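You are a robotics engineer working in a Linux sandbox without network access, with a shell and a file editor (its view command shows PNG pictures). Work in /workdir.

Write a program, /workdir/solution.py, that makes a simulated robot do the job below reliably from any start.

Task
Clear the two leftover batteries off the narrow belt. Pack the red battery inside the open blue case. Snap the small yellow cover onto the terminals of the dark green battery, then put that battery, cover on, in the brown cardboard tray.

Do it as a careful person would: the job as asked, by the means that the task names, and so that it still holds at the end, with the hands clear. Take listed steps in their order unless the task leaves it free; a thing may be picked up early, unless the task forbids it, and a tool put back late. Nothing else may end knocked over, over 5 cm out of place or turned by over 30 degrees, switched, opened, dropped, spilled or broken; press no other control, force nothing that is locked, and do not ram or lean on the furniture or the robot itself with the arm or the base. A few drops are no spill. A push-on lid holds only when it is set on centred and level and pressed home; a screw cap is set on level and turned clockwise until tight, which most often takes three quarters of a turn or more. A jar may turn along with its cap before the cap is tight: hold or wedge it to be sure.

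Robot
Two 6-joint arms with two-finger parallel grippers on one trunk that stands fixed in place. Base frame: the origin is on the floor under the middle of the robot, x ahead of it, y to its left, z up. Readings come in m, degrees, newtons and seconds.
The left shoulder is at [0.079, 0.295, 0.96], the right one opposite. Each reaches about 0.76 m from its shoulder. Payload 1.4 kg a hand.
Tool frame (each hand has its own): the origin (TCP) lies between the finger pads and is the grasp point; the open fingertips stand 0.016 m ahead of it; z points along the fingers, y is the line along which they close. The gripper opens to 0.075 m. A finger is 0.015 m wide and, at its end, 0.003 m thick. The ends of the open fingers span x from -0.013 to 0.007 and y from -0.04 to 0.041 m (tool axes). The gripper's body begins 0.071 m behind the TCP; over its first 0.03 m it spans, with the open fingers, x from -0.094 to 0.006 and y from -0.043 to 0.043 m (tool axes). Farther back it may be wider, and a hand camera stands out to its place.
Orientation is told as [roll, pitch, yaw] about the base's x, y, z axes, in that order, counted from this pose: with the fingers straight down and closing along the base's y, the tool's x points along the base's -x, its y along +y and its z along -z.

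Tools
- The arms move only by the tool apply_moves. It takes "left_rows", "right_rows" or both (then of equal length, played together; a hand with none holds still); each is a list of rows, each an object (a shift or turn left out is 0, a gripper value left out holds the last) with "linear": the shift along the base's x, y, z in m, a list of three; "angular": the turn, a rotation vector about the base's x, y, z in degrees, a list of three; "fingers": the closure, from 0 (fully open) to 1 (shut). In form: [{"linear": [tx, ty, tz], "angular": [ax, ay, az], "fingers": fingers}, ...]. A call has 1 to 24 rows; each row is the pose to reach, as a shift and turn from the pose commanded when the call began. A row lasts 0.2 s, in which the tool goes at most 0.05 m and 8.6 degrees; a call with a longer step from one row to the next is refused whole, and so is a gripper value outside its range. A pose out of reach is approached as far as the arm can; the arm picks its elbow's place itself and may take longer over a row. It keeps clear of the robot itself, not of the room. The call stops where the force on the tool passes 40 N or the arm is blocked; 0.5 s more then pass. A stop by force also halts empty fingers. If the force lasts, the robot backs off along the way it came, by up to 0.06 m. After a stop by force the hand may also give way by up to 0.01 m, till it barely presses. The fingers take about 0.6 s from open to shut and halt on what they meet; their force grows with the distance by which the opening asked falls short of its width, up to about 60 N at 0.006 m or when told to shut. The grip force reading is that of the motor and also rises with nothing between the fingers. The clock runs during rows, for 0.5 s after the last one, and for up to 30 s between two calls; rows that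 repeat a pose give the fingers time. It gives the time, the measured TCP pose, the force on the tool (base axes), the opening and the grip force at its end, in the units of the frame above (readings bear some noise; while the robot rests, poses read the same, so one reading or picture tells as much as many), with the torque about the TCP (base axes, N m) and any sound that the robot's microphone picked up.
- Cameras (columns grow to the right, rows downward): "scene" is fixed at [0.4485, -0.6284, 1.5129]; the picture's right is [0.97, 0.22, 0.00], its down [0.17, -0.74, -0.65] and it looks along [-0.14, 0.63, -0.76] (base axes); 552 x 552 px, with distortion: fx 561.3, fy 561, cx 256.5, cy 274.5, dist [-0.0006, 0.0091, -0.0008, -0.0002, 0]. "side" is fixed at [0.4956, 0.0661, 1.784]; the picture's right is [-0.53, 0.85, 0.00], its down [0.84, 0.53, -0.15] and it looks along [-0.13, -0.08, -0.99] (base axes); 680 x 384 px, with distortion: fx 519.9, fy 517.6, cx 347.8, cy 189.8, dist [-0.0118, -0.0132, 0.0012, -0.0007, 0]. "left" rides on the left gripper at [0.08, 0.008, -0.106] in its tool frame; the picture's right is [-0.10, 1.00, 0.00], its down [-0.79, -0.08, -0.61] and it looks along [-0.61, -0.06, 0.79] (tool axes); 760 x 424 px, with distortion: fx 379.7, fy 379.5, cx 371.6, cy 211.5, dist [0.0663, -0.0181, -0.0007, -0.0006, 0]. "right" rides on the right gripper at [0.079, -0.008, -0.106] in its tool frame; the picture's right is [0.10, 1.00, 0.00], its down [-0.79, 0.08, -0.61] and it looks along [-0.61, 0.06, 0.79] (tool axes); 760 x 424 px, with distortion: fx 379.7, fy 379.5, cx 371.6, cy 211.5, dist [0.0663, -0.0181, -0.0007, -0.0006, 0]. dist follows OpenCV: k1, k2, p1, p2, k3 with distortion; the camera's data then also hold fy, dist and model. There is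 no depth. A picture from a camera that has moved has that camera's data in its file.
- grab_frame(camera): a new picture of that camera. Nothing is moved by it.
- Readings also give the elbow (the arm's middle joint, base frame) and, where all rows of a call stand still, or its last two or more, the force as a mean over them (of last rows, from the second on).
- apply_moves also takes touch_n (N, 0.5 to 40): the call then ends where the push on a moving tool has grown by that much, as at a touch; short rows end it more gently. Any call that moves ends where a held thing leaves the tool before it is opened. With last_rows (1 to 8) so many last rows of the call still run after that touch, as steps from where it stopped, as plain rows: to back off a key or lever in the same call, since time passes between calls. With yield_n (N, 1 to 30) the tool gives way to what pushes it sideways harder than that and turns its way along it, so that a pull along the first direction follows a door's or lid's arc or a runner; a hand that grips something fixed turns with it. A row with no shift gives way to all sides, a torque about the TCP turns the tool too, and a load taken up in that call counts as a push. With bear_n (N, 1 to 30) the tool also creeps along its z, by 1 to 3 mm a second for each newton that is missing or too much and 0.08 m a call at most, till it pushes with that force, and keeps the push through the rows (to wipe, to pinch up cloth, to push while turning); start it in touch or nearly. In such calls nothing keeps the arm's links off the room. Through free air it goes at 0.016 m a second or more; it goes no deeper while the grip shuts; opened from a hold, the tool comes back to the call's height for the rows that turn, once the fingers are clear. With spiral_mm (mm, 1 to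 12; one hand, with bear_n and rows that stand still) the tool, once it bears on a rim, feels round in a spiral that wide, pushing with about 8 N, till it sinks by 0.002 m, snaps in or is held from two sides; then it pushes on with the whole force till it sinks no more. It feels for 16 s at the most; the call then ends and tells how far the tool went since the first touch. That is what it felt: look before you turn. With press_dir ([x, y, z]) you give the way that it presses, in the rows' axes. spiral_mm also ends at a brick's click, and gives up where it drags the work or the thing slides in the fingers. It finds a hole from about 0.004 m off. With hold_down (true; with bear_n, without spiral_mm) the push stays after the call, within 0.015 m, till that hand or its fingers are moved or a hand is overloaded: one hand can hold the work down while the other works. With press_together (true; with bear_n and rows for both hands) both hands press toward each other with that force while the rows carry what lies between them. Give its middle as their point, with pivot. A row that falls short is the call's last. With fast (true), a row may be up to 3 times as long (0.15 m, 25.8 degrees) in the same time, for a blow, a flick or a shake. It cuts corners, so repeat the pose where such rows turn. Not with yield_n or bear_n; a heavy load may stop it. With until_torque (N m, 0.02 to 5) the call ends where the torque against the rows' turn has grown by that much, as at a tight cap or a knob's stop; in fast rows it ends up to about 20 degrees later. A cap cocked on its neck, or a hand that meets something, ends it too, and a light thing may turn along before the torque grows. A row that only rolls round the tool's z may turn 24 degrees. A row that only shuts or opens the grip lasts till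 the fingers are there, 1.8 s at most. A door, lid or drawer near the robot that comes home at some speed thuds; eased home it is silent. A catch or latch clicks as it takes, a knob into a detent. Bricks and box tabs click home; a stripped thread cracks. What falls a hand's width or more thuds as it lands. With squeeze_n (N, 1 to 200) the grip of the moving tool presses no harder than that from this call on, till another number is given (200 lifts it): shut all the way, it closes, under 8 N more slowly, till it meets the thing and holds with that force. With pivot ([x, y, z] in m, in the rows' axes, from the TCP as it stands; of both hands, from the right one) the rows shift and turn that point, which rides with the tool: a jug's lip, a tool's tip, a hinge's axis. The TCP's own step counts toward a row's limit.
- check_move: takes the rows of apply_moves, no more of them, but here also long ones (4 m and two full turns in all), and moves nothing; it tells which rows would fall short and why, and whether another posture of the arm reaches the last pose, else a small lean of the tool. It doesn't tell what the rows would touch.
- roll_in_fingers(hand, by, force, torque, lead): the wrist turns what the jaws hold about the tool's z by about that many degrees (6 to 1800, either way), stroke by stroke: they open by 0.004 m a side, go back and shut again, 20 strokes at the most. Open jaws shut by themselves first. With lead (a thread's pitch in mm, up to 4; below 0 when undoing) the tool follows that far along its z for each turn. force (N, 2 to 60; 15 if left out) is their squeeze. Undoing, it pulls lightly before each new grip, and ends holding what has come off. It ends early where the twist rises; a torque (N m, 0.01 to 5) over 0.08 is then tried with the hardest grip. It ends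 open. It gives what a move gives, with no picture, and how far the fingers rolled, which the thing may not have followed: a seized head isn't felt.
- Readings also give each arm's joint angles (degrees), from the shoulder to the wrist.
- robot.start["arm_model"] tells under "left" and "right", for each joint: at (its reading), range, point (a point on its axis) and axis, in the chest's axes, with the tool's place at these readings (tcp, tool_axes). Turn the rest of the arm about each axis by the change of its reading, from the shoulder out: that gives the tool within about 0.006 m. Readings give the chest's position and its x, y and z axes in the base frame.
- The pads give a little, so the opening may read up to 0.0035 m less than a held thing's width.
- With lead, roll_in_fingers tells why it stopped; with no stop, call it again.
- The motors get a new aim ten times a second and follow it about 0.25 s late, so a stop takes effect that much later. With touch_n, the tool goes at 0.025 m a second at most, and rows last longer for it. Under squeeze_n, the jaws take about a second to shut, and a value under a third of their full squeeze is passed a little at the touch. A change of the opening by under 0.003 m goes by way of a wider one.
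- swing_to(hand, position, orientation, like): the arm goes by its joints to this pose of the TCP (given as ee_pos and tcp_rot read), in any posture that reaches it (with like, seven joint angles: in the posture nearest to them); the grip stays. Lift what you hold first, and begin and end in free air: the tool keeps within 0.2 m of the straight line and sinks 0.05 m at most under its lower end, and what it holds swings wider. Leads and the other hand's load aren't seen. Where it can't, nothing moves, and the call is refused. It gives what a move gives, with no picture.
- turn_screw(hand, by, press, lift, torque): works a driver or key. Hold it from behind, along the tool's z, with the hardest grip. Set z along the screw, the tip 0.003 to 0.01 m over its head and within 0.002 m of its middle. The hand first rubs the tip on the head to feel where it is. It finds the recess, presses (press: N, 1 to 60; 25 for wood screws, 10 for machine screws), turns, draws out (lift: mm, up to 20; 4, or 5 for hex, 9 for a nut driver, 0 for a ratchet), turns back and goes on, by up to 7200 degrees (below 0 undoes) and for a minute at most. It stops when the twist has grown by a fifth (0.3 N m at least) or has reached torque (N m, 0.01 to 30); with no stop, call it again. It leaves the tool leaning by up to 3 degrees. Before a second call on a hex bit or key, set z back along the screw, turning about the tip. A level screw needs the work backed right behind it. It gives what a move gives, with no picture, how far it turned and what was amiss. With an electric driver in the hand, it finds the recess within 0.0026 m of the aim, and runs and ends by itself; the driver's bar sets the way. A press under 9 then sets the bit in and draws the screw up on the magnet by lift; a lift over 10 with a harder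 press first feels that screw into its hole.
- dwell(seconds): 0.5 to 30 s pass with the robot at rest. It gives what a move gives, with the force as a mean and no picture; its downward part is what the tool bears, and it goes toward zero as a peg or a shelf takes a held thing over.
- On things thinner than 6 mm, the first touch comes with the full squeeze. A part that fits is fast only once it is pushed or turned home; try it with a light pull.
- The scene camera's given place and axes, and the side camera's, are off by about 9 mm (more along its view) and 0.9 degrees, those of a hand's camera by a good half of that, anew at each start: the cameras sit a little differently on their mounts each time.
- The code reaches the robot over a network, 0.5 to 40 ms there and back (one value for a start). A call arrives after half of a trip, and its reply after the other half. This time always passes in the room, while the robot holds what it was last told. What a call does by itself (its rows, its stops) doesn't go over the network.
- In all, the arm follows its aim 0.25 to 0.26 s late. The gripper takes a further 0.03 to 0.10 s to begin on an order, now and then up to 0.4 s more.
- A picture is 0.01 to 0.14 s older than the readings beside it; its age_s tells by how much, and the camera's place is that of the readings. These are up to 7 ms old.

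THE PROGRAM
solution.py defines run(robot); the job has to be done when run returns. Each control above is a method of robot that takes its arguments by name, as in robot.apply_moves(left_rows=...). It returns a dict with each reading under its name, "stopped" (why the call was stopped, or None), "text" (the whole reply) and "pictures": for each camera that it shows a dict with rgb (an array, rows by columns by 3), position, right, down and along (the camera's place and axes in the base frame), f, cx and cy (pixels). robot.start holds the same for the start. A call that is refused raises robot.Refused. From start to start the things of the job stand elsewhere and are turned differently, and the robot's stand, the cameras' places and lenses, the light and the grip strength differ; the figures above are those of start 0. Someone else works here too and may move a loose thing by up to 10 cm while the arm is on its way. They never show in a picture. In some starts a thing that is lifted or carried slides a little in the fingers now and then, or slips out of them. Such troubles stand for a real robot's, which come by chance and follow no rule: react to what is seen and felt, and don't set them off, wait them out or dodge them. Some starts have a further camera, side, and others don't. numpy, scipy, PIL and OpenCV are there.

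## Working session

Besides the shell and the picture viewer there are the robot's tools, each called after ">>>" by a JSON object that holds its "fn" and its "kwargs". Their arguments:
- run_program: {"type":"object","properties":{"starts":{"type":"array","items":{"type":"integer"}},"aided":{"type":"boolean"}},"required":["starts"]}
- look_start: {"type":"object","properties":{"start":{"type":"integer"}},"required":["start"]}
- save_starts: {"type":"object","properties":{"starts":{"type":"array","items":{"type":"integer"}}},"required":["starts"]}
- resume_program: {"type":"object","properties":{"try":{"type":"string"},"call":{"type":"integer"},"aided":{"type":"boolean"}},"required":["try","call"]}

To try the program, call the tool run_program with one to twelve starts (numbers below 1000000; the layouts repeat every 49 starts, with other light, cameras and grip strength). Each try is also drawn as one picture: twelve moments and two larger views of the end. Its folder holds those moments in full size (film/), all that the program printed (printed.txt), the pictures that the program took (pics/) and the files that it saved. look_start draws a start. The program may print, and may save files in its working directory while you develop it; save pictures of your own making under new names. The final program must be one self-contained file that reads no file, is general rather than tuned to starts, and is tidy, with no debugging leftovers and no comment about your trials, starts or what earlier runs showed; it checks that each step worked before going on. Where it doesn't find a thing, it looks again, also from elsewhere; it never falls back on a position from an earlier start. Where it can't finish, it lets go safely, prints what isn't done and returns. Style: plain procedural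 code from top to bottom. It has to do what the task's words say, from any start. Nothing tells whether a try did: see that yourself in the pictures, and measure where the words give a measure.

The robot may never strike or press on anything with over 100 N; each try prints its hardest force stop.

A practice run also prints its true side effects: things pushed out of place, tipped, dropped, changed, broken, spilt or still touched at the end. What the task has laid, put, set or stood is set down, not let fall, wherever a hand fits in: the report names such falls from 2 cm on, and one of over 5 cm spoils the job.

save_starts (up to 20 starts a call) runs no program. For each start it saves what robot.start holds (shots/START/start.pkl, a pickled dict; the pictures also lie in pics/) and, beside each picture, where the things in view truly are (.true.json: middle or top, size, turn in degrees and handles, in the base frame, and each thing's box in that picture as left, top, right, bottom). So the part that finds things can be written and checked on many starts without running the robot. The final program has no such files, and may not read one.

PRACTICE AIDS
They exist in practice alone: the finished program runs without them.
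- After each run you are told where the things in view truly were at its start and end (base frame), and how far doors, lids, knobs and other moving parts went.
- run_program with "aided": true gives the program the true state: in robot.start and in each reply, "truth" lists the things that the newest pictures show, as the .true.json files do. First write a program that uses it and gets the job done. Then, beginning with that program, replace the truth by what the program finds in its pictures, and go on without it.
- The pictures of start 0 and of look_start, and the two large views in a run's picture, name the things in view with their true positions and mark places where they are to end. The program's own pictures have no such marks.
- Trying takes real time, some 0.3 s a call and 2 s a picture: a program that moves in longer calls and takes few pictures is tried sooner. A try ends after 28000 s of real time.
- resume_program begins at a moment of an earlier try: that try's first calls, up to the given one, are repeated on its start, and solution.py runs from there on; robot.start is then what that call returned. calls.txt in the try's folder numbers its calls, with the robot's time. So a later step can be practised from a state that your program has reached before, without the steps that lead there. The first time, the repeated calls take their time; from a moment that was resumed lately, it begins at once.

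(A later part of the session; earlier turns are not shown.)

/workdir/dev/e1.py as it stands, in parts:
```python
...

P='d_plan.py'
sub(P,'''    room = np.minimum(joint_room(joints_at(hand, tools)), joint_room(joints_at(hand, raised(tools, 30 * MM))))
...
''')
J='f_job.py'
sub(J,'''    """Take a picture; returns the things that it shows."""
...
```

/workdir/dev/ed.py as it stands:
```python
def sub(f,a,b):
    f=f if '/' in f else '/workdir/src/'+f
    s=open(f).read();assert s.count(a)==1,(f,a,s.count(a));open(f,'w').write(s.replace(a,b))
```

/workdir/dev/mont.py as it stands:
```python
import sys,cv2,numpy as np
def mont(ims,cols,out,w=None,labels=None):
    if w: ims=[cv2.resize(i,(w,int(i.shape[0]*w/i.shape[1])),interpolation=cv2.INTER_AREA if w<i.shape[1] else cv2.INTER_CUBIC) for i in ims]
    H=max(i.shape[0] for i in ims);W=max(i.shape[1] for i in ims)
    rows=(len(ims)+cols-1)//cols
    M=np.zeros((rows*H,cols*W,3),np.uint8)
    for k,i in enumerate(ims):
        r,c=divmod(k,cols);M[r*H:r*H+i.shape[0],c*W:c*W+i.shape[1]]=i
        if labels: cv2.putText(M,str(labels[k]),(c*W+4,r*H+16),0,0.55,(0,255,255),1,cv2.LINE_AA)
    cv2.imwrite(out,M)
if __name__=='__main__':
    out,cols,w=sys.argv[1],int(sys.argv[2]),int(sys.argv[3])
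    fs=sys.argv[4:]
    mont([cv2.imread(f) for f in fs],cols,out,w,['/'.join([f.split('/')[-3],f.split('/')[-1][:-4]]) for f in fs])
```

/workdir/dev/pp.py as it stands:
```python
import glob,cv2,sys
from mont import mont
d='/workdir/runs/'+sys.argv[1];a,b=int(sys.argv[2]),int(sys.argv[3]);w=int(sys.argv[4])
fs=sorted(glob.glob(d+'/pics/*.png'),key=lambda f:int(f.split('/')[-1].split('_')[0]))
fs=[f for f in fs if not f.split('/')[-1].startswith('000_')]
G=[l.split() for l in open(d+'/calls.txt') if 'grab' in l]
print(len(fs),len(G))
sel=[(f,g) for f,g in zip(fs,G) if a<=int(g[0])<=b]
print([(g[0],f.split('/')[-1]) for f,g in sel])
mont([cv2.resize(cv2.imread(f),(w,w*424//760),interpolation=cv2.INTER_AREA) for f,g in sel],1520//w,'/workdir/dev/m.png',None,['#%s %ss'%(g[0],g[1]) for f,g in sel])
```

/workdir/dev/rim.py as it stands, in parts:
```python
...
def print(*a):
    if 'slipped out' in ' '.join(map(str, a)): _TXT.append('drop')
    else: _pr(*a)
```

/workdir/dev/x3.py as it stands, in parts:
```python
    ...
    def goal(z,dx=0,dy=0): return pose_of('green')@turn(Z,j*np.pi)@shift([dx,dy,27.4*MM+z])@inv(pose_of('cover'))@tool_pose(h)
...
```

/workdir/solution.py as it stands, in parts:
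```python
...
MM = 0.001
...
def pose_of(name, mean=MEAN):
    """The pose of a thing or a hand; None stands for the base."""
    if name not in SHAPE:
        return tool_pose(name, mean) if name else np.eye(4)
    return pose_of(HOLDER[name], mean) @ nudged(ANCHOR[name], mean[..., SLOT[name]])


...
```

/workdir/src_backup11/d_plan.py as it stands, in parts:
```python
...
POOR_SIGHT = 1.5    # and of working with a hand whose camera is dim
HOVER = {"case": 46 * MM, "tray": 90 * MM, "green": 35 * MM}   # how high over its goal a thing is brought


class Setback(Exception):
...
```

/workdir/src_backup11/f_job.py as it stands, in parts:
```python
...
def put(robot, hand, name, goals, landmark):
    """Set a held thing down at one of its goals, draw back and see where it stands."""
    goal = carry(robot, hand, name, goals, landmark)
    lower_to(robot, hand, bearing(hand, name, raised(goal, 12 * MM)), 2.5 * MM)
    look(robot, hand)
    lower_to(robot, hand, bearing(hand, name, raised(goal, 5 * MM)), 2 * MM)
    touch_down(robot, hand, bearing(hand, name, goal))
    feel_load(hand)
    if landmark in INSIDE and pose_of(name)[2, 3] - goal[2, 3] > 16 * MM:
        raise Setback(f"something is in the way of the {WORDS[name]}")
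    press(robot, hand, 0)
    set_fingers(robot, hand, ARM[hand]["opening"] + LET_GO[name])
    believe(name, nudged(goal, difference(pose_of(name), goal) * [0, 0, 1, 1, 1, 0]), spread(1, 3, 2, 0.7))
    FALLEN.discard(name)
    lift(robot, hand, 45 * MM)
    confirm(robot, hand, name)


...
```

View /workdir/dev/m.png

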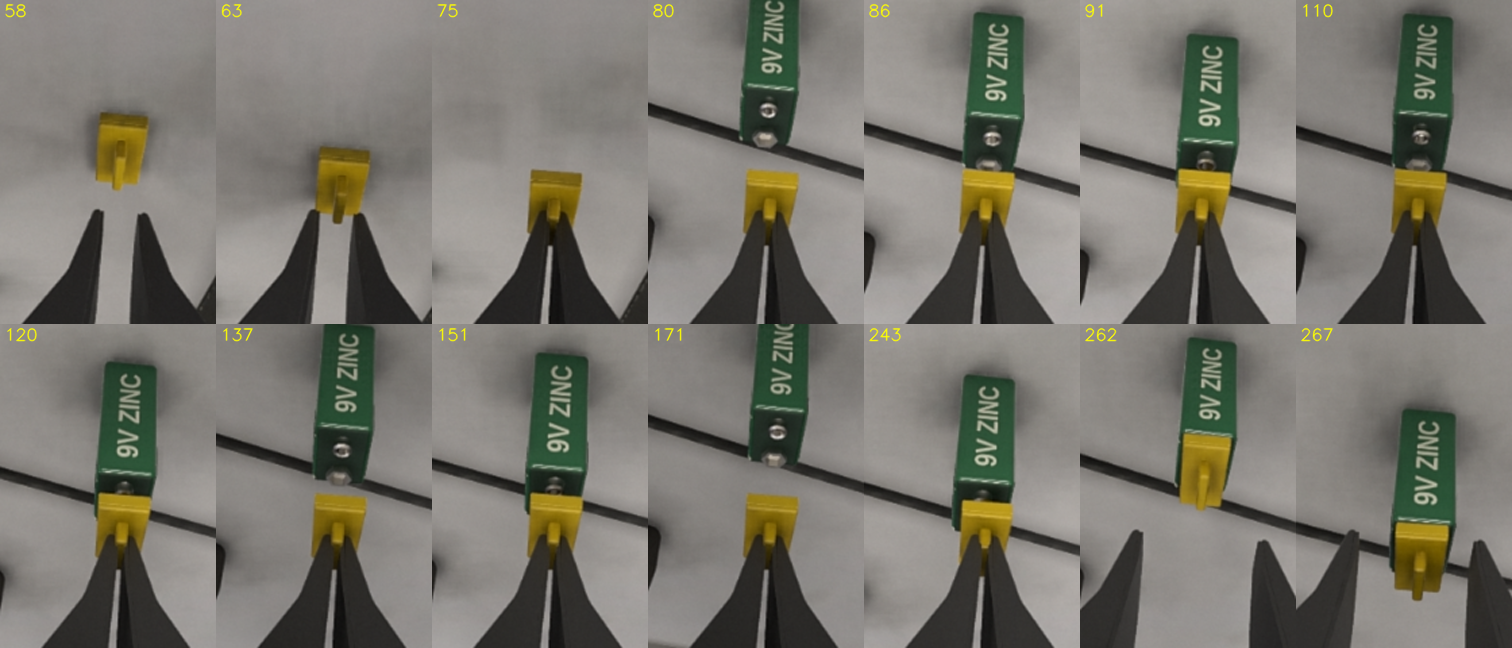

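```bash
cd /workdir/dev; cat > /tmp/e.py <<'E'
from ed import sub
sub('f_job.py','pose_of(name)[2, 3] - goal[2, 3] > 16 * MM:','pose_of(name)[2, 3] - goal[2, 3] > EARLY_TOUCH[landmark]:')
sub('d_plan.py','''# how high over its goal a thing is brought
''','''# how high over its goal a thing is brought
EARLY_TOUCH = {"case": 16 * MM, "tray": 24 * MM}    # how early a battery that has slid in the fingers may meet the floor
''')
E
PYTHONPATH=. python3 /tmp/e.py; python3 mk.py; cd ..; awk 'length>120{print FILENAME": "FNR": "length}' solution.py; sed -n 836,850p solution.py
```

```text
1560 lines
unused []
solution.py: 847: 121

# ---------------------------------------------------------------- planning

JOINT_LOW = np.array([-100, -60, -57, -176, -84, -116]) * DEG
JOINT_HIGH = np.array([100, 110, 70, -6, 84, 116]) * DEG
GAPE = 16 * MM      # how much wider than a thing the fingers open to take it
LET_GO = {"red": 7 * MM, "green": GAPE, "cover": GAPE}      # and to leave it
ASTRIDE = {"red": 10 * MM, "green": 10 * MM, "cover": 5.5 * MM}    # farther off its grip, a finger may stand on it
DETOUR = 5          # the cost of setting a thing down on the way
POOR_SIGHT = 1.5    # and of working with a hand whose camera is dim
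HOVER = {"case": 46 * MM, "tray": 90 * MM, "green": 35 * MM}   # how high over its goal a thing is brought
EARLY_TOUCH = {"case": 16 * MM, "tray": 24 * MM}    # how early a battery that has slid in the fingers may meet the floor


class Setback(Exception):
```

```bash
cd /workdir/dev; cat > /tmp/e.py <<'E'
from ed import sub
sub('d_plan.py','# how early a battery that has slid in the fingers may meet the floor','# how early a battery that has slid down may meet the floor')
sub('d_plan.py','# farther off its grip, a finger may stand on it','# how near its grip a hand must be to close')
E
PYTHONPATH=. python3 /tmp/e.py; python3 mk.py; cd ..; awk 'length>120{print FILENAME": "FNR": "length}' solution.py; cp solution.py solution_final5.py; cp -r src src_backup12
```

```text
1560 lines
unused []
```

>>> {"fn": "run_program", "kwargs": {"starts": [759179,439309,945746,461162,722622,672552,371348,711648,235428,307906,932275,362902]}}

```text
start 759179: the program ran to its end; ended at 208 s after 165 calls; force stops 0; side effects: none; picture: runs/058_start759179/film.png
truly, at the start (base frame, m): block battery middle [0.418, 0.189, 0.744], turned 69.0 degrees; blue battery case top [0.438, 0.357, 0.739], turned 27.0 degrees; used battery middle [0.447, 0.056, 0.759], turned -56.0 degrees; shipping tray top [0.462, -0.228, 0.739], turned -91.0 degrees; terminal cover middle [0.42, -0.05, 0.741], turned -90.0 degrees; shipping tray middle [0.462, -0.228, 0.77], turned -91.0 degrees; battery case middle [0.438, 0.357, 0.749], turned 27.0 degrees
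truly, at the end (base frame, m): block battery middle [0.435, 0.357, 0.748], turned -63.0 degrees; blue battery case top [0.438, 0.357, 0.738], turned 27.0 degrees; used battery middle [0.461, -0.23, 0.763], turned 91.0 degrees; shipping tray top [0.462, -0.228, 0.739], turned -91.0 degrees; terminal cover middle [0.461, -0.23, 0.791], turned 92.0 degrees; battery case middle [0.438, 0.357, 0.748], turned 27.0 degrees; shipping tray middle [0.462, -0.228, 0.77], turned -91.0 degrees
truly, parts that move: infeed mode selector turns from -35 (shut) to 35 (open) degrees: -35 at the start, -35 to -35 on the way, -35 at the end; infeed start button slides from 0 (shut) to 3 (open) mm: -0 at the start, -0 to -0 on the way, -0 at the end; infeed emergency stop slides from 0 (shut) to 6 (open) mm: 0 at the start, 0 to 0 on the way, 0 at the end; infeed main switch turns from 0 (shut) to 90 (open) degrees: 90 at the start, 90 to 90 on the way, 90 at the end
Setback: stopped in row 8 (left hand): the held thing left the tool; the commanded pose is now the measured one

start 439309: the program ran to its end; ended at 329 s after 243 calls; force stops 0; side effects: none; picture: runs/058_start439309/film.png
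truly, at the start (base frame, m): block battery middle [0.46, 0.071, 0.744], turned -62.0 degrees; blue battery case top [0.46, 0.249, 0.739], turned -68.0 degrees; used battery middle [0.509, -0.004, 0.759], turned 137.0 degrees; shipping tray top [0.53, -0.327, 0.739], turned -87.0 degrees; terminal cover middle [0.47, -0.1, 0.741], turned -90.0 degrees; battery case middle [0.46, 0.249, 0.749], turned -68.0 degrees; shipping tray middle [0.53, -0.327, 0.77], turned -87.0 degrees
truly, at the end (base frame, m): block battery middle [0.46, 0.253, 0.748], turned 26.0 degrees; blue battery case top [0.46, 0.249, 0.739], turned -68.0 degrees; used battery middle [0.532, -0.327, 0.763], turned -171.0 degrees; shipping tray top [0.53, -0.327, 0.739], turned -87.0 degrees; terminal cover middle [0.532, -0.327, 0.791], turned 8.0 degrees; battery case middle [0.46, 0.249, 0.749], turned -68.0 degrees; shipping tray middle [0.53, -0.327, 0.77], turned -87.0 degrees
truly, parts that move: infeed mode selector turns from -35 (shut) to 35 (open) degrees: -35 at the start, -35 to -35 on the way, -35 at the end; infeed start button slides from 0 (shut) to 3 (open) mm: -0 at the start, -0 to -0 on the way, -0 at the end; infeed emergency stop slides from 0 (shut) to 6 (open) mm: 0 at the start, 0 to 0 on the way, 0 at the end; infeed main switch turns from 0 (shut) to 90 (open) degrees: 90 at the start, 90 to 90 on the way, 90 at the end
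Setback: the red battery has moved
Setback: the fingers have missed the cover
Setback: the fingers have missed the cover

start 945746: the program ran to its end; ended at 238 s after 187 calls; force stops 0; side effects: none; picture: runs/058_start945746/film.png
truly, at the start (base frame, m): block battery middle [0.513, 0.189, 0.744], turned -160.0 degrees; blue battery case top [0.579, 0.353, 0.738], turned 122.0 degrees; used battery middle [0.485, 0.087, 0.759], turned -137.0 degrees; shipping tray top [0.561, -0.259, 0.739], turned 86.0 degrees; terminal cover middle [0.52, -0.05, 0.741], turned -90.0 degrees; shipping tray middle [0.561, -0.259, 0.77], turned 86.0 degrees; battery case middle [0.579, 0.353, 0.748], turned 122.0 degrees
truly, at the end (base frame, m): block battery middle [0.578, 0.353, 0.748], turned -152.0 degrees; blue battery case top [0.579, 0.353, 0.738], turned 122.0 degrees; used battery middle [0.559, -0.259, 0.763], turned 155.0 degrees; shipping tray top [0.561, -0.259, 0.739], turned 86.0 degrees; terminal cover middle [0.559, -0.259, 0.791], turned 156.0 degrees; shipping tray middle [0.561, -0.259, 0.77], turned 86.0 degrees; battery case middle [0.579, 0.353, 0.748], turned 122.0 degrees
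truly, parts that move: infeed mode selector turns from -35 (shut) to 35 (open) degrees: -35 at the start, -35 to -35 on the way, -35 at the end; infeed start button slides from 0 (shut) to 3 (open) mm: -0 at the start, -0 to -0 on the way, -0 at the end; infeed emergency stop slides from 0 (shut) to 6 (open) mm: 0 at the start, 0 to 0 on the way, 0 at the end; infeed cooling fan turns from 0 (shut) to 360 (open) degrees: -0 at the start, -0 to -0 on the way, -0 at the end; infeed main switch turns from 0 (shut) to 90 (open) degrees: 90 at the start, 90 to 90 on the way, 90 at the end
Setback: the green battery has moved

start 461162: the program ran to its end; ended at 157 s after 130 calls; force stops 0; side effects: none; picture: runs/058_start461162/film.png
truly, at the start (base frame, m): block battery middle [0.449, 0.221, 0.744], turned 164.0 degrees; blue battery case top [0.443, 0.323, 0.738], turned -161.0 degrees; used battery middle [0.399, 0.05, 0.759], turned 44.0 degrees; shipping tray top [0.456, -0.314, 0.739], turned -86.0 degrees; terminal cover middle [0.42, -0.1, 0.741], turned -90.0 degrees; battery case middle [0.443, 0.323, 0.748], turned -161.0 degrees; shipping tray middle [0.456, -0.314, 0.77], turned -86.0 degrees
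truly, at the end (base frame, m): block battery middle [0.445, 0.325, 0.748], turned 112.0 degrees; blue battery case top [0.443, 0.323, 0.738], turned -161.0 degrees; used battery middle [0.459, -0.321, 0.763], turned -83.0 degrees; shipping tray top [0.456, -0.314, 0.739], turned -86.0 degrees; terminal cover middle [0.459, -0.321, 0.791], turned 96.0 degrees; shipping tray middle [0.456, -0.314, 0.77], turned -86.0 degrees; battery case middle [0.443, 0.323, 0.748], turned -161.0 degrees
truly, parts that move: infeed mode selector turns from -35 (shut) to 35 (open) degrees: -35 at the start, -35 to -35 on the way, -35 at the end; infeed start button slides from 0 (shut) to 3 (open) mm: -0 at the start, -0 to -0 on the way, -0 at the end; infeed emergency stop slides from 0 (shut) to 6 (open) mm: 0 at the start, 0 to 0 on the way, 0 at the end; infeed main switch turns from 0 (shut) to 90 (open) degrees: 90 at the start, 90 to 90 on the way, 90 at the end

start 722622: the program ran to its end; ended at 203 s after 158 calls; force stops 0; side effects: none; picture: runs/058_start722622/film.png
truly, at the start (base frame, m): block battery middle [0.532, 0.109, 0.744], turned -48.0 degrees; blue battery case top [0.507, 0.296, 0.738], turned 163.0 degrees; used battery middle [0.504, 0.015, 0.759], turned -58.0 degrees; shipping tray top [0.501, -0.271, 0.74], turned 6.0 degrees; terminal cover middle [0.47, -0.05, 0.741], turned -90.0 degrees; shipping tray middle [0.501, -0.271, 0.771], turned 6.0 degrees; battery case middle [0.507, 0.296, 0.748], turned 163.0 degrees
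truly, at the end (base frame, m): block battery middle [0.507, 0.295, 0.748], turned 67.0 degrees; blue battery case top [0.507, 0.296, 0.738], turned 163.0 degrees; used battery middle [0.499, -0.272, 0.764], turned 15.0 degrees; shipping tray top [0.501, -0.271, 0.74], turned 6.0 degrees; terminal cover middle [0.499, -0.272, 0.791], turned 16.0 degrees; shipping tray middle [0.501, -0.271, 0.771], turned 6.0 degrees; battery case middle [0.507, 0.296, 0.748], turned 163.0 degrees
truly, parts that move: infeed mode selector turns from -35 (shut) to 35 (open) degrees: -35 at the start, -35 to -35 on the way, -35 at the end; infeed start button slides from 0 (shut) to 3 (open) mm: -0 at the start, -0 to -0 on the way, -0 at the end; infeed emergency stop slides from 0 (shut) to 6 (open) mm: 0 at the start, 0 to 0 on the way, 0 at the end; infeed main switch turns from 0 (shut) to 90 (open) degrees: 90 at the start, 90 to 90 on the way, 90 at the end
Setback: the red battery is not where it was

start 672552: the program ran to its end; ended at 203 s after 162 calls; force stops 0; side effects: none; picture: runs/058_start672552/film.png
truly, at the start (base frame, m): block battery middle [0.442, 0.135, 0.744], turned 95.0 degrees; blue battery case top [0.459, 0.239, 0.738], turned 89.0 degrees; used battery middle [0.554, -0.118, 0.759], turned 143.0 degrees; shipping tray top [0.507, -0.354, 0.74], turned -159.0 degrees; terminal cover middle [0.47, -0.15, 0.741], turned -90.0 degrees; shipping tray middle [0.507, -0.354, 0.771], turned -159.0 degrees; battery case middle [0.459, 0.239, 0.748], turned 89.0 degrees; tape measure middle [0.7, -0.149, 0.768], turned -90.0 degrees
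truly, at the end (base frame, m): block battery middle [0.455, 0.241, 0.748], turned -177.0 degrees; blue battery case top [0.459, 0.239, 0.738], turned 89.0 degrees; used battery middle [0.506, -0.355, 0.764], turned -153.0 degrees; shipping tray top [0.507, -0.354, 0.74], turned -159.0 degrees; terminal cover middle [0.506, -0.355, 0.791], turned -154.0 degrees; shipping tray middle [0.507, -0.354, 0.771], turned -159.0 degrees; battery case middle [0.459, 0.239, 0.748], turned 89.0 degrees
truly, parts that move: infeed mode selector turns from -35 (shut) to 35 (open) degrees: -35 at the start, -35 to -35 on the way, -35 at the end; infeed start button slides from 0 (shut) to 3 (open) mm: -0 at the start, -0 to -0 on the way, -0 at the end

start 371348: the program ran to its end; ended at 161 s after 134 calls; force stops 0; side effects: none; picture: runs/058_start371348/film.png
truly, at the start (base frame, m): block battery middle [0.531, -0.025, 0.744], turned -12.0 degrees; blue battery case top [0.502, 0.207, 0.738], turned -101.0 degrees; used battery middle [0.435, -0.032, 0.759], turned 46.0 degrees; shipping tray top [0.533, -0.336, 0.739], turned 85.0 degrees; terminal cover middle [0.47, -0.15, 0.741], turned -90.0 degrees; battery case middle [0.502, 0.207, 0.748], turned -101.0 degrees; shipping tray middle [0.533, -0.336, 0.77], turned 85.0 degrees
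truly, at the end (base frame, m): block battery middle [0.509, 0.22, 0.748], turned -5.0 degrees; blue battery case top [0.502, 0.207, 0.738], turned -101.0 degrees; used battery middle [0.532, -0.339, 0.763], turned 81.0 degrees; shipping tray top [0.533, -0.336, 0.739], turned 85.0 degrees; terminal cover middle [0.532, -0.339, 0.791], turned -100.0 degrees; shipping tray middle [0.533, -0.336, 0.77], turned 85.0 degrees; battery case middle [0.502, 0.207, 0.748], turned -101.0 degrees
truly, parts that move: infeed start button slides from 0 (shut) to 3 (open) mm: -0 at the start, -0 to -0 on the way, -0 at the end; infeed mode selector turns from -35 (shut) to 35 (open) degrees: -35 at the start, -35 to -35 on the way, -35 at the end; infeed emergency stop slides from 0 (shut) to 6 (open) mm: 0 at the start, 0 to 0 on the way, 0 at the end; infeed main switch turns from 0 (shut) to 90 (open) degrees: 90 at the start, 90 to 90 on the way, 90 at the end

start 711648: the program ran to its end; ended at 162 s after 133 calls; force stops 0; side effects: none; picture: runs/058_start711648/film.png
truly, at the start (base frame, m): block battery middle [0.481, 0.098, 0.744], turned -75.0 degrees; blue battery case top [0.462, 0.334, 0.738], turned -5.0 degrees; used battery middle [0.471, -0.093, 0.759], turned -77.0 degrees; shipping tray top [0.464, -0.371, 0.74], turned 114.0 degrees; terminal cover middle [0.42, -0.1, 0.741], turned -90.0 degrees; battery case middle [0.462, 0.334, 0.748], turned -5.0 degrees; shipping tray middle [0.464, -0.371, 0.771], turned 114.0 degrees
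truly, at the end (base frame, m): block battery middle [0.464, 0.332, 0.748], turned 85.0 degrees; blue battery case top [0.462, 0.334, 0.738], turned -5.0 degrees; used battery middle [0.467, -0.38, 0.764], turned 106.0 degrees; shipping tray top [0.464, -0.371, 0.74], turned 114.0 degrees; terminal cover middle [0.468, -0.38, 0.791], turned 106.0 degrees; shipping tray middle [0.464, -0.371, 0.771], turned 114.0 degrees; battery case middle [0.462, 0.334, 0.748], turned -5.0 degrees; tape measure middle [0.65, 0.281, 0.768], turned -90.0 degrees
truly, parts that move: infeed mode selector turns from -35 (shut) to 35 (open) degrees: -35 at the start, -35 to -35 on the way, -35 at the end; infeed start button slides from 0 (shut) to 3 (open) mm: -0 at the start, -0 to -0 on the way, -0 at the end

start 235428: the program ran to its end; ended at 172 s after 132 calls; force stops 0; side effects: none; picture: runs/058_start235428/film.png
truly, at the start (base frame, m): block battery middle [0.459, 0.051, 0.744], turned -149.0 degrees; blue battery case top [0.496, 0.358, 0.738], turned -165.0 degrees; used battery middle [0.422, 0.146, 0.759], turned 100.0 degrees; shipping tray top [0.447, -0.222, 0.74], turned 99.0 degrees; terminal cover middle [0.42, -0.05, 0.741], turned -90.0 degrees; shipping tray middle [0.447, -0.222, 0.771], turned 99.0 degrees; battery case middle [0.496, 0.358, 0.748], turned -165.0 degrees; tape measure middle [0.566, 0.15, 0.768], turned -90.0 degrees
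truly, at the end (base frame, m): block battery middle [0.499, 0.359, 0.748], turned 104.0 degrees; blue battery case top [0.496, 0.358, 0.738], turned -165.0 degrees; used battery middle [0.446, -0.223, 0.764], turned 89.0 degrees; shipping tray top [0.447, -0.222, 0.74], turned 99.0 degrees; terminal cover middle [0.446, -0.223, 0.791], turned -91.0 degrees; shipping tray middle [0.447, -0.222, 0.771], turned 99.0 degrees; battery case middle [0.496, 0.358, 0.748], turned -165.0 degrees; tape measure middle [0.566, 0.15, 0.768], turned -90.0 degrees
truly, parts that move: infeed start button slides from 0 (shut) to 3 (open) mm: -0 at the start, -0 to -0 on the way, -0 at the end; infeed mode selector turns from -35 (shut) to 35 (open) degrees: -35 at the start, -35 to -35 on the way, -35 at the end; infeed emergency stop slides from 0 (shut) to 6 (open) mm: 0 at the start, 0 to 0 on the way, 0 at the end; infeed main switch turns from 0 (shut) to 90 (open) degrees: 90 at the start, 90 to 90 on the way, 90 at the end

start 307906: the program ran to its end; ended at 196 s after 156 calls; force stops 0; side effects: none; picture: runs/058_start307906/film.png
truly, at the start (base frame, m): block battery middle [0.439, 0.158, 0.744], turned -100.0 degrees; blue battery case top [0.556, 0.328, 0.738], turned -98.0 degrees; used battery middle [0.549, 0.027, 0.759], turned -53.0 degrees; shipping tray top [0.51, -0.272, 0.74], turned -164.0 degrees; terminal cover middle [0.47, -0.1, 0.741], turned -90.0 degrees; shipping tray middle [0.51, -0.272, 0.771], turned -164.0 degrees; battery case middle [0.556, 0.328, 0.748], turned -98.0 degrees
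truly, at the end (base frame, m): block battery middle [0.551, 0.312, 0.748], turned -12.0 degrees; blue battery case top [0.556, 0.328, 0.738], turned -98.0 degrees; used battery middle [0.509, -0.273, 0.764], turned 23.0 degrees; shipping tray top [0.51, -0.272, 0.74], turned -164.0 degrees; terminal cover middle [0.509, -0.273, 0.791], turned 24.0 degrees; shipping tray middle [0.51, -0.272, 0.771], turned -164.0 degrees; battery case middle [0.556, 0.328, 0.748], turned -98.0 degrees
truly, parts that move: infeed mode selector turns from -35 (shut) to 35 (open) degrees: -35 at the start, -35 to -35 on the way, -35 at the end; infeed start button slides from 0 (shut) to 3 (open) mm: -0 at the start, -0 to -0 on the way, -0 at the end; infeed emergency stop slides from 0 (shut) to 6 (open) mm: 0 at the start, 0 to 0 on the way, 0 at the end

start 932275: the program ran to its end; ended at 288 s after 209 calls; force stops 0; side effects: none; picture: runs/058_start932275/film.png
truly, at the start (base frame, m): block battery middle [0.459, 0.109, 0.744], turned -84.0 degrees; blue battery case top [0.479, 0.252, 0.738], turned -80.0 degrees; used battery middle [0.463, 0.026, 0.759], turned -53.0 degrees; shipping tray top [0.512, -0.223, 0.74], turned 0.0 degrees; terminal cover middle [0.47, -0.1, 0.741], turned -90.0 degrees; battery case middle [0.479, 0.252, 0.748], turned -80.0 degrees; shipping tray middle [0.512, -0.223, 0.771], turned 0.0 degrees
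truly, at the end (base frame, m): block battery middle [0.479, 0.249, 0.748], turned 10.0 degrees; blue battery case top [0.479, 0.252, 0.738], turned -80.0 degrees; used battery middle [0.515, -0.223, 0.764], turned -172.0 degrees; shipping tray top [0.512, -0.223, 0.74], turned 0.0 degrees; battery case middle [0.479, 0.252, 0.748], turned -80.0 degrees; terminal cover middle [0.515, -0.223, 0.791], turned -171.0 degrees; shipping tray middle [0.512, -0.223, 0.771], turned 0.0 degrees
truly, parts that move: infeed mode selector turns from -35 (shut) to 35 (open) degrees: -35 at the start, -35 to -35 on the way, -35 at the end; infeed start button slides from 0 (shut) to 3 (open) mm: -0 at the start, -0 to -0 on the way, -0 at the end; infeed emergency stop slides from 0 (shut) to 6 (open) mm: 0 at the start, 0 to 0 on the way, 0 at the end; infeed main switch turns from 0 (shut) to 90 (open) degrees: 90 at the start, 90 to 90 on the way, 90 at the end
Setback: the right hand reaches no place for the cover
Setback: the fingers have not come down astride the green battery

start 362902: the program ran to its end; ended at 201 s after 160 calls; force stops 0; side effects: none; picture: runs/058_start362902/film.png
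truly, at the start (base frame, m): block battery middle [0.61, 0.025, 0.744], turned -177.0 degrees; blue battery case top [0.562, 0.266, 0.738], turned -139.0 degrees; used battery middle [0.578, 0.098, 0.759], turned -29.0 degrees; shipping tray top [0.58, -0.396, 0.739], turned -96.0 degrees; terminal cover middle [0.52, -0.1, 0.741], turned -90.0 degrees; battery case middle [0.562, 0.266, 0.748], turned -139.0 degrees; shipping tray middle [0.58, -0.396, 0.77], turned -96.0 degrees
truly, at the end (base frame, m): block battery middle [0.553, 0.255, 0.748], turned 127.0 degrees; blue battery case top [0.562, 0.266, 0.738], turned -139.0 degrees; used battery middle [0.577, -0.396, 0.763], turned -14.0 degrees; shipping tray top [0.58, -0.396, 0.739], turned -96.0 degrees; terminal cover middle [0.577, -0.396, 0.791], turned 167.0 degrees; shipping tray middle [0.58, -0.396, 0.77], turned -96.0 degrees; battery case middle [0.562, 0.266, 0.748], turned -139.0 degrees
truly, parts that move: infeed start button slides from 0 (shut) to 3 (open) mm: -0 at the start, -0 to -0 on the way, -0 at the end; infeed mode selector turns from -35 (shut) to 35 (open) degrees: -35 at the start, -35 to -35 on the way, -35 at the end; infeed emergency stop slides from 0 (shut) to 6 (open) mm: 0 at the start, 0 to 0 on the way, 0 at the end; infeed main switch turns from 0 (shut) to 90 (open) degrees: 90 at the start, 90 to 90 on the way, 90 at the end
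```

```bash
cd /workdir/dev; grep -n "dwell\|swing" ../runs/058_start439309/calls.txt ../runs/058_start932275/calls.txt ../runs/058_start945746/calls.txt ../runs/058_start759179/calls.txt; for r in 439309 932275; do grep grab ../runs/058_start$r/calls.txt | awk '{printf "%s ", $1}'; echo; done
```

```text
../runs/058_start439309/calls.txt:18:18 27.3 s dwell
../runs/058_start439309/calls.txt:92:92 121.7 s dwell
../runs/058_start439309/calls.txt:121:121 164.8 s dwell
../runs/058_start932275/calls.txt:76:76 100.0 s dwell
../runs/058_start932275/calls.txt:165:165 215.7 s dwell
../runs/058_start945746/calls.txt:69:69 94.7 s dwell
../runs/058_start759179/calls.txt:27:27 37.9 s dwell
../runs/058_start759179/calls.txt:30:30 41.8 s dwell
../runs/058_start759179/calls.txt:31:31 42.6 s swing_to
3 5 8 10 12 17 23 25 29 31 33 40 45 49 51 56 68 70 75 79 97 100 104 108 126 129 134 137 150 152 156 159 181 186 190 194 196 200 211 214 220 223 227 229 232 242 
3 5 8 10 12 16 20 24 26 29 43 46 54 58 73 75 80 83 87 97 100 104 109 123 125 130 134 150 153 157 164 171 173 175 178 180 185 189 192 196 208 
```

```bash
cd /workdir/dev; python3 pp.py 058_start439309 70 150 380; cp m.png m1.png; python3 pp.py 058_start932275 54 178 380; cp m.png m2.png
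```

```text
46 46
[('70', '085_left.png'), ('75', '091_left.png'), ('79', '095_left.png'), ('97', '117_right.png'), ('100', '121_left.png'), ('104', '126_left.png'), ('108', '130_left.png'), ('126', '151_right.png'), ('129', '155_left.png'), ('134', '160_left.png'), ('137', '163_left.png'), ('150', '178_left.png')]
41 41
[('54', '066_right.png'), ('58', '070_right.png'), ('73', '088_right.png'), ('75', '091_right.png'), ('80', '096_right.png'), ('83', '100_right.png'), ('87', '104_right.png'), ('97', '116_right.png'), ('100', '120_left.png'), ('104', '125_left.png'), ('109', '130_left.png'), ('123', '146_left.png'), ('125', '149_left.png'), ('130', '154_left.png'), ('134', '158_left.png'), ('150', '176_left.png'), ('153', '180_right.png'), ('157', '185_right.png'), ('164', '192_right.png'), ('171', '200_left.png'), ('173', '202_left.png'), ('175', '205_left.png'), ('178', '208_right.png')]
```

View /workdir/dev/m1.png

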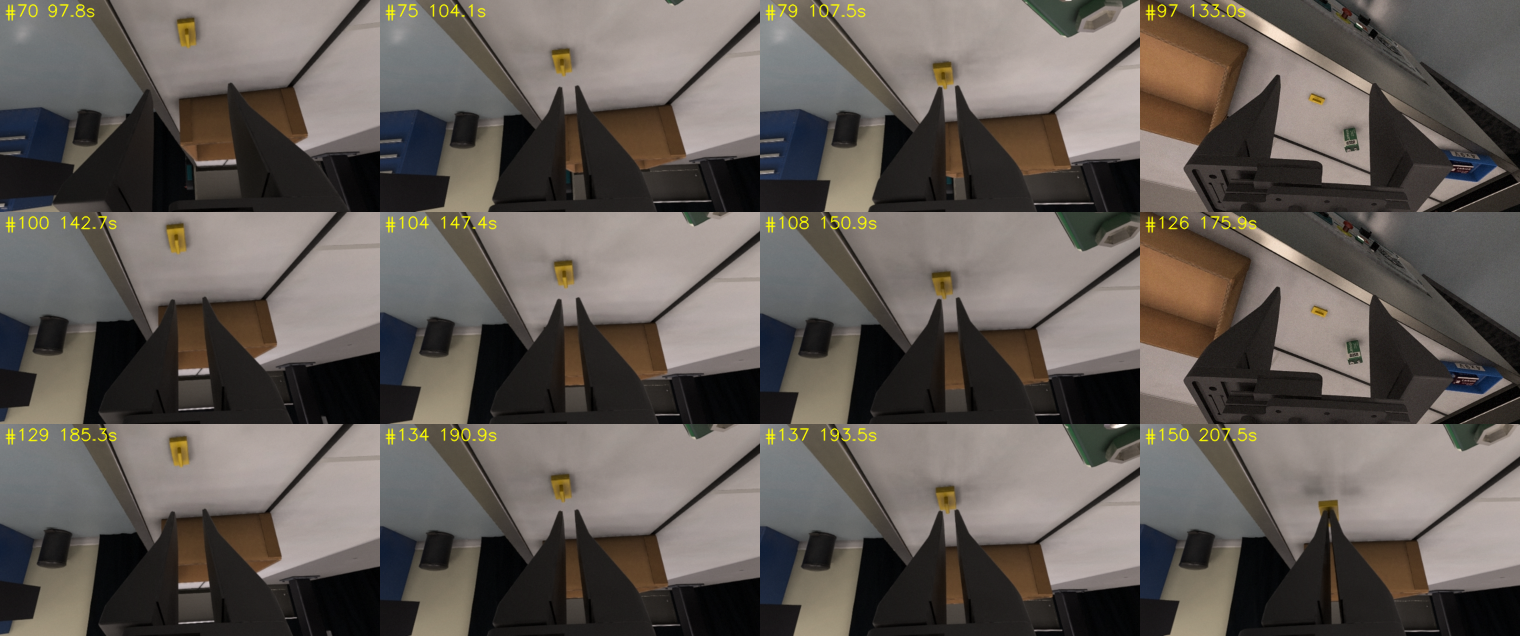

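View /workdir/dev/m2.png

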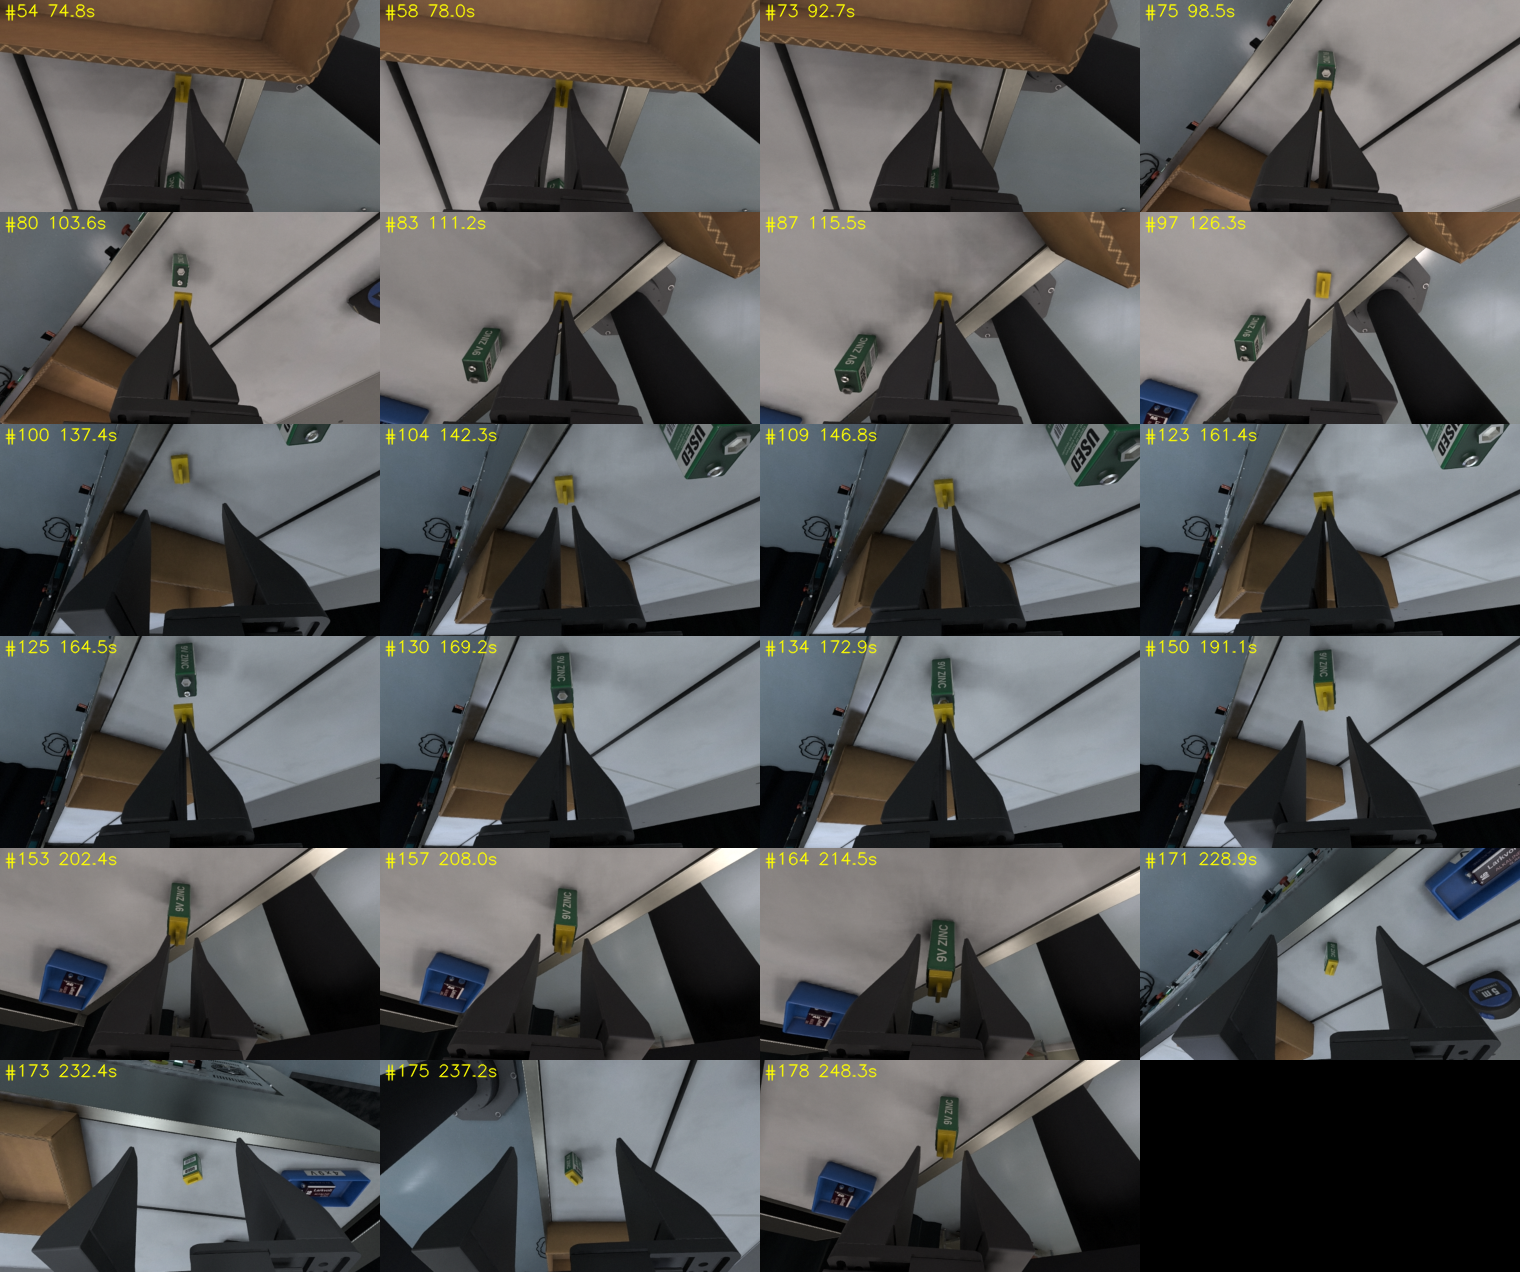

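```bash
cd /workdir; sed -n 79,92p runs/058_start439309/calls.txt | tr '\n' ';'; cat > solution.py <<'E'
def run(robot):
    s = robot.start
    K = ('ee_pos', 'tcp_rot', 'ft_force', 'torque', 'opening', 'grasp_force')
    print([s['left_' + k] for k in K])
    r = robot.grab_frame(camera="left")
    robot.grab_frame(camera="scene")
    robot.grab_frame(camera="right")
    print([(t.get('name'), t.get('centre')) for t in r['truth']])
    s = robot.apply_moves(left_rows=[{'fingers': 1.0}] * 3, squeeze_n=45)
    print([s['left_' + k] for k in K])
    r = robot.grab_frame(camera="left")
    print([(t.get('name'), t.get('centre')) for t in r['truth']])
    s = robot.apply_moves(left_rows=[{'linear': [0, 0, .01]}, {'linear': [0, 0, .02]}, {'linear': [0, 0, .03]}, {'linear': [0, 0, .04]}])
    print([s['left_' + k] for k in K])
    r = robot.grab_frame(camera="left")
E
```

```text
79 107.5 s grab_frame;80 108.8 s apply_moves;81 109.8 s apply_moves;82 110.7 s apply_moves;83 111.7 s apply_moves;84 112.6 s apply_moves;85 113.8 s apply_moves;86 114.7 s apply_moves;87 115.7 s apply_moves;88 116.8 s apply_moves;89 118.0 s apply_moves;90 119.3 s apply_moves;91 120.7 s apply_moves;92 121.7 s dwell;
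```

>>> {"fn": "resume_program", "kwargs": {"try": "058_start439309", "call": 89, "aided": true}}

```text
start 439309: the program ran to its end; ended at 121 s after 7 calls; force stops 0; side effects: none; picture: runs/059_start439309/film.png
truly, at the start (base frame, m): block battery middle [0.46, 0.071, 0.744], turned -62.0 degrees; blue battery case top [0.46, 0.249, 0.739], turned -68.0 degrees; used battery middle [0.509, -0.004, 0.759], turned 137.0 degrees; shipping tray top [0.53, -0.327, 0.739], turned -87.0 degrees; terminal cover middle [0.47, -0.1, 0.741], turned -90.0 degrees; battery case middle [0.46, 0.249, 0.749], turned -68.0 degrees; shipping tray middle [0.53, -0.327, 0.77], turned -87.0 degrees
truly, at the end (base frame, m): block battery middle [0.46, 0.253, 0.748], turned 26.0 degrees; blue battery case top [0.46, 0.249, 0.739], turned -68.0 degrees; used battery middle [0.509, -0.004, 0.759], turned 137.0 degrees; shipping tray top [0.53, -0.327, 0.739], turned -87.0 degrees; terminal cover middle [0.47, -0.101, 0.741], turned -90.0 degrees; shipping tray middle [0.53, -0.327, 0.77], turned -87.0 degrees; battery case middle [0.46, 0.249, 0.749], turned -68.0 degrees; infeed emergency stop middle [0.374, -0.071, 0.403], slid to 0.0 (shut 0.0, open 0.006); infeed start button middle [0.385, -0.018, 0.4], slid to -0.0 (shut 0.0, open 0.003); infeed mode selector middle [0.38, 0.037, 0.395], turned to -35.0 degrees (shut -35.0, open 35.0); infeed main switch middle [0.377, -0.154, 0.387], turned to 90.0 degrees (shut 0.0, open 90.0); tape measure middle [0.831, 0.1, 0.768], turned -90.0 degrees
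truly, parts that move: infeed mode selector turns from -35 (shut) to 35 (open) degrees: -35 at the start, -35 to -35 on the way, -35 at the end; infeed start button slides from 0 (shut) to 3 (open) mm: -0 at the start, -0 to -0 on the way, -0 at the end; infeed emergency stop slides from 0 (shut) to 6 (open) mm: 0 at the start, 0 to 0 on the way, 0 at the end; infeed main switch turns from 0 (shut) to 90 (open) degrees: 90 at the start, 90 to 90 on the way, 90 at the end
[[0.4687, -0.1103, 0.7742], [6.5, -34.0, -96.3], [-5.4, 4.4, 2.4], [-0.05, 0.08, 0.0], 0.009, 0.1]
[('block battery', [0.46, 0.253, 0.748]), ('blue battery case', None), ('used battery', [0.509, -0.004, 0.759]), ('shipping tray', None), ('terminal cover', [0.47, -0.1, 0.741]), ('shipping tray', [0.53, -0.327, 0.77]), ('battery case', [0.46, 0.249, 0.749]), ('infeed emergency stop', [0.374, -0.071, 0.403]), ('infeed start button', [0.385, -0.018, 0.4]), ('infeed main switch', [0.377, -0.154, 0.387]), ('infeed mode selector', [0.38, 0.037, 0.395]), ('tape measure', [0.831, 0.1, 0.768])]
[[0.4669, -0.1101, 0.7736], [5.9, -34.1, -96.0], [-6.0, 4.1, 3.5], [-0.02, 0.04, -0.03], 0.0, 27.5]
[('block battery', [0.46, 0.253, 0.748]), ('blue battery case', None), ('used battery', [0.509, -0.004, 0.759]), ('shipping tray', None), ('terminal cover', [0.47, -0.101, 0.741]), ('shipping tray', [0.53, -0.327, 0.77]), ('battery case', [0.46, 0.249, 0.749]), ('infeed emergency stop', [0.374, -0.071, 0.403]), ('infeed start button', [0.385, -0.018, 0.4]), ('infeed main switch', [0.377, -0.154, 0.387]), ('infeed mode selector', [0.38, 0.037, 0.395]), ('tape measure', [0.831, 0.1, 0.768])]
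[[0.4595, -0.1018, 0.7839], [3.0, -31.8, -94.3], [-0.5, 1.3, -3.1], [-0.08, 0.02, 0.0], 0.0, 27.0]
```

```bash
cd /workdir; cp solution_final5.py solution.py; cd dev; python3 - <<'E'
import cv2,glob
from mont import mont
d=sorted(glob.glob('/workdir/runs/*_start439309'))[-1]
fs=sorted(glob.glob(d+'/pics/*.png'))[-5:];print(fs)
mont([cv2.resize(cv2.imread(f),(760,424)) for f in fs if 'scene' not in f],2,'m.png',None,[f[-13:] for f in fs if 'scene' not in f])
E
```

```text
['/workdir/runs/059_start439309/pics/109_left.png', '/workdir/runs/059_start439309/pics/110_scene.png', '/workdir/runs/059_start439309/pics/111_right.png', '/workdir/runs/059_start439309/pics/113_left.png', '/workdir/runs/059_start439309/pics/115_left.png']
```

View /workdir/dev/m.png

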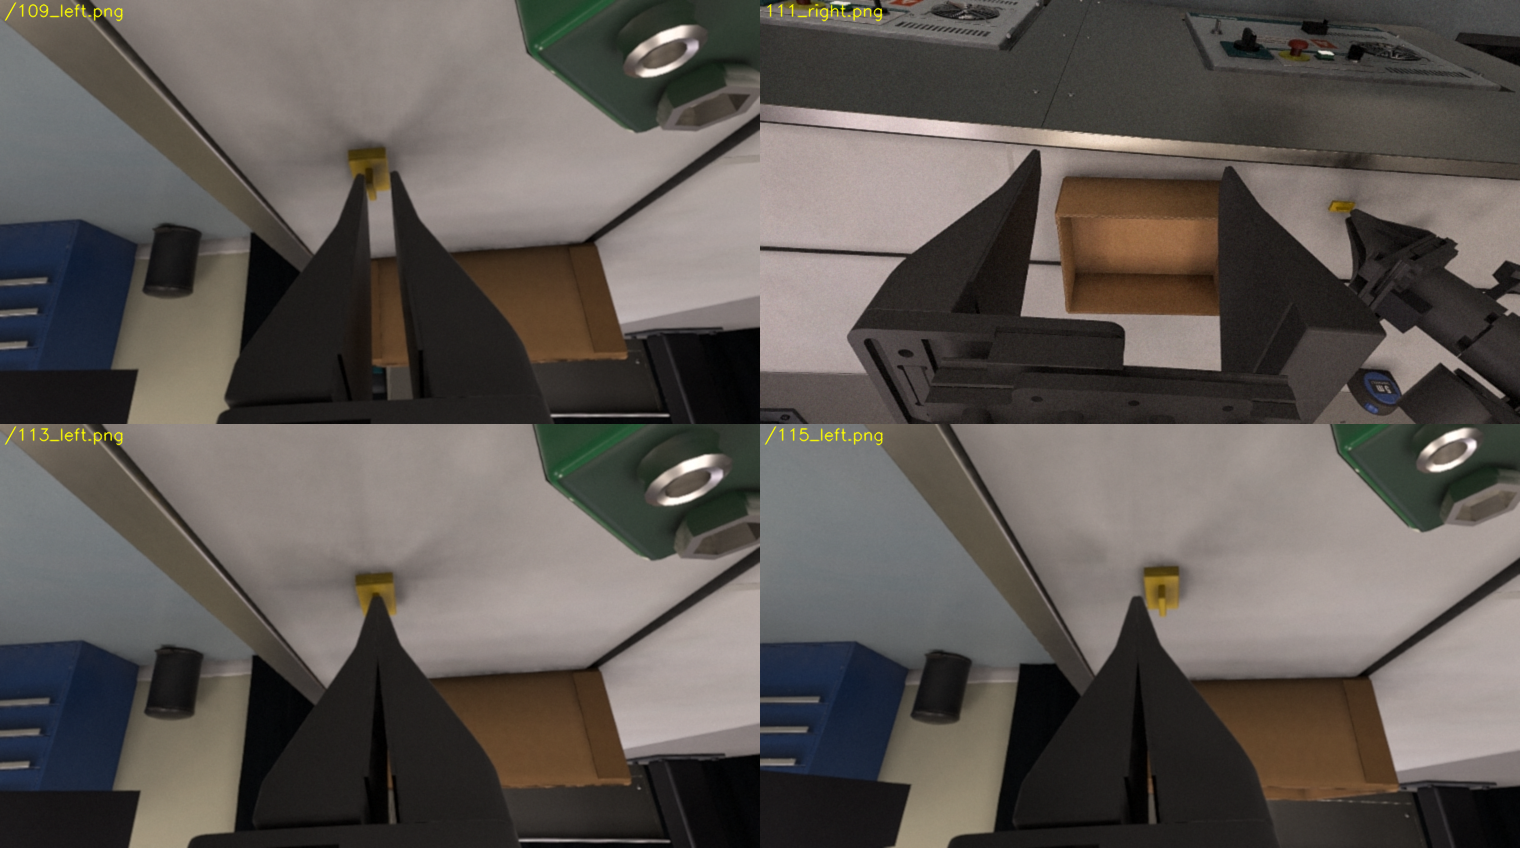

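>>> {"fn": "save_starts", "kwargs": {"starts": [439309,932275]}}

```text
shots/439309: start.pkl, pics/000_scene.true.json, pics/000_right.true.json, pics/000_left.true.json, pics/000_side.true.json
shots/932275: start.pkl, pics/000_scene.true.json, pics/000_right.true.json, pics/000_left.true.json, pics/000_side.true.json
```

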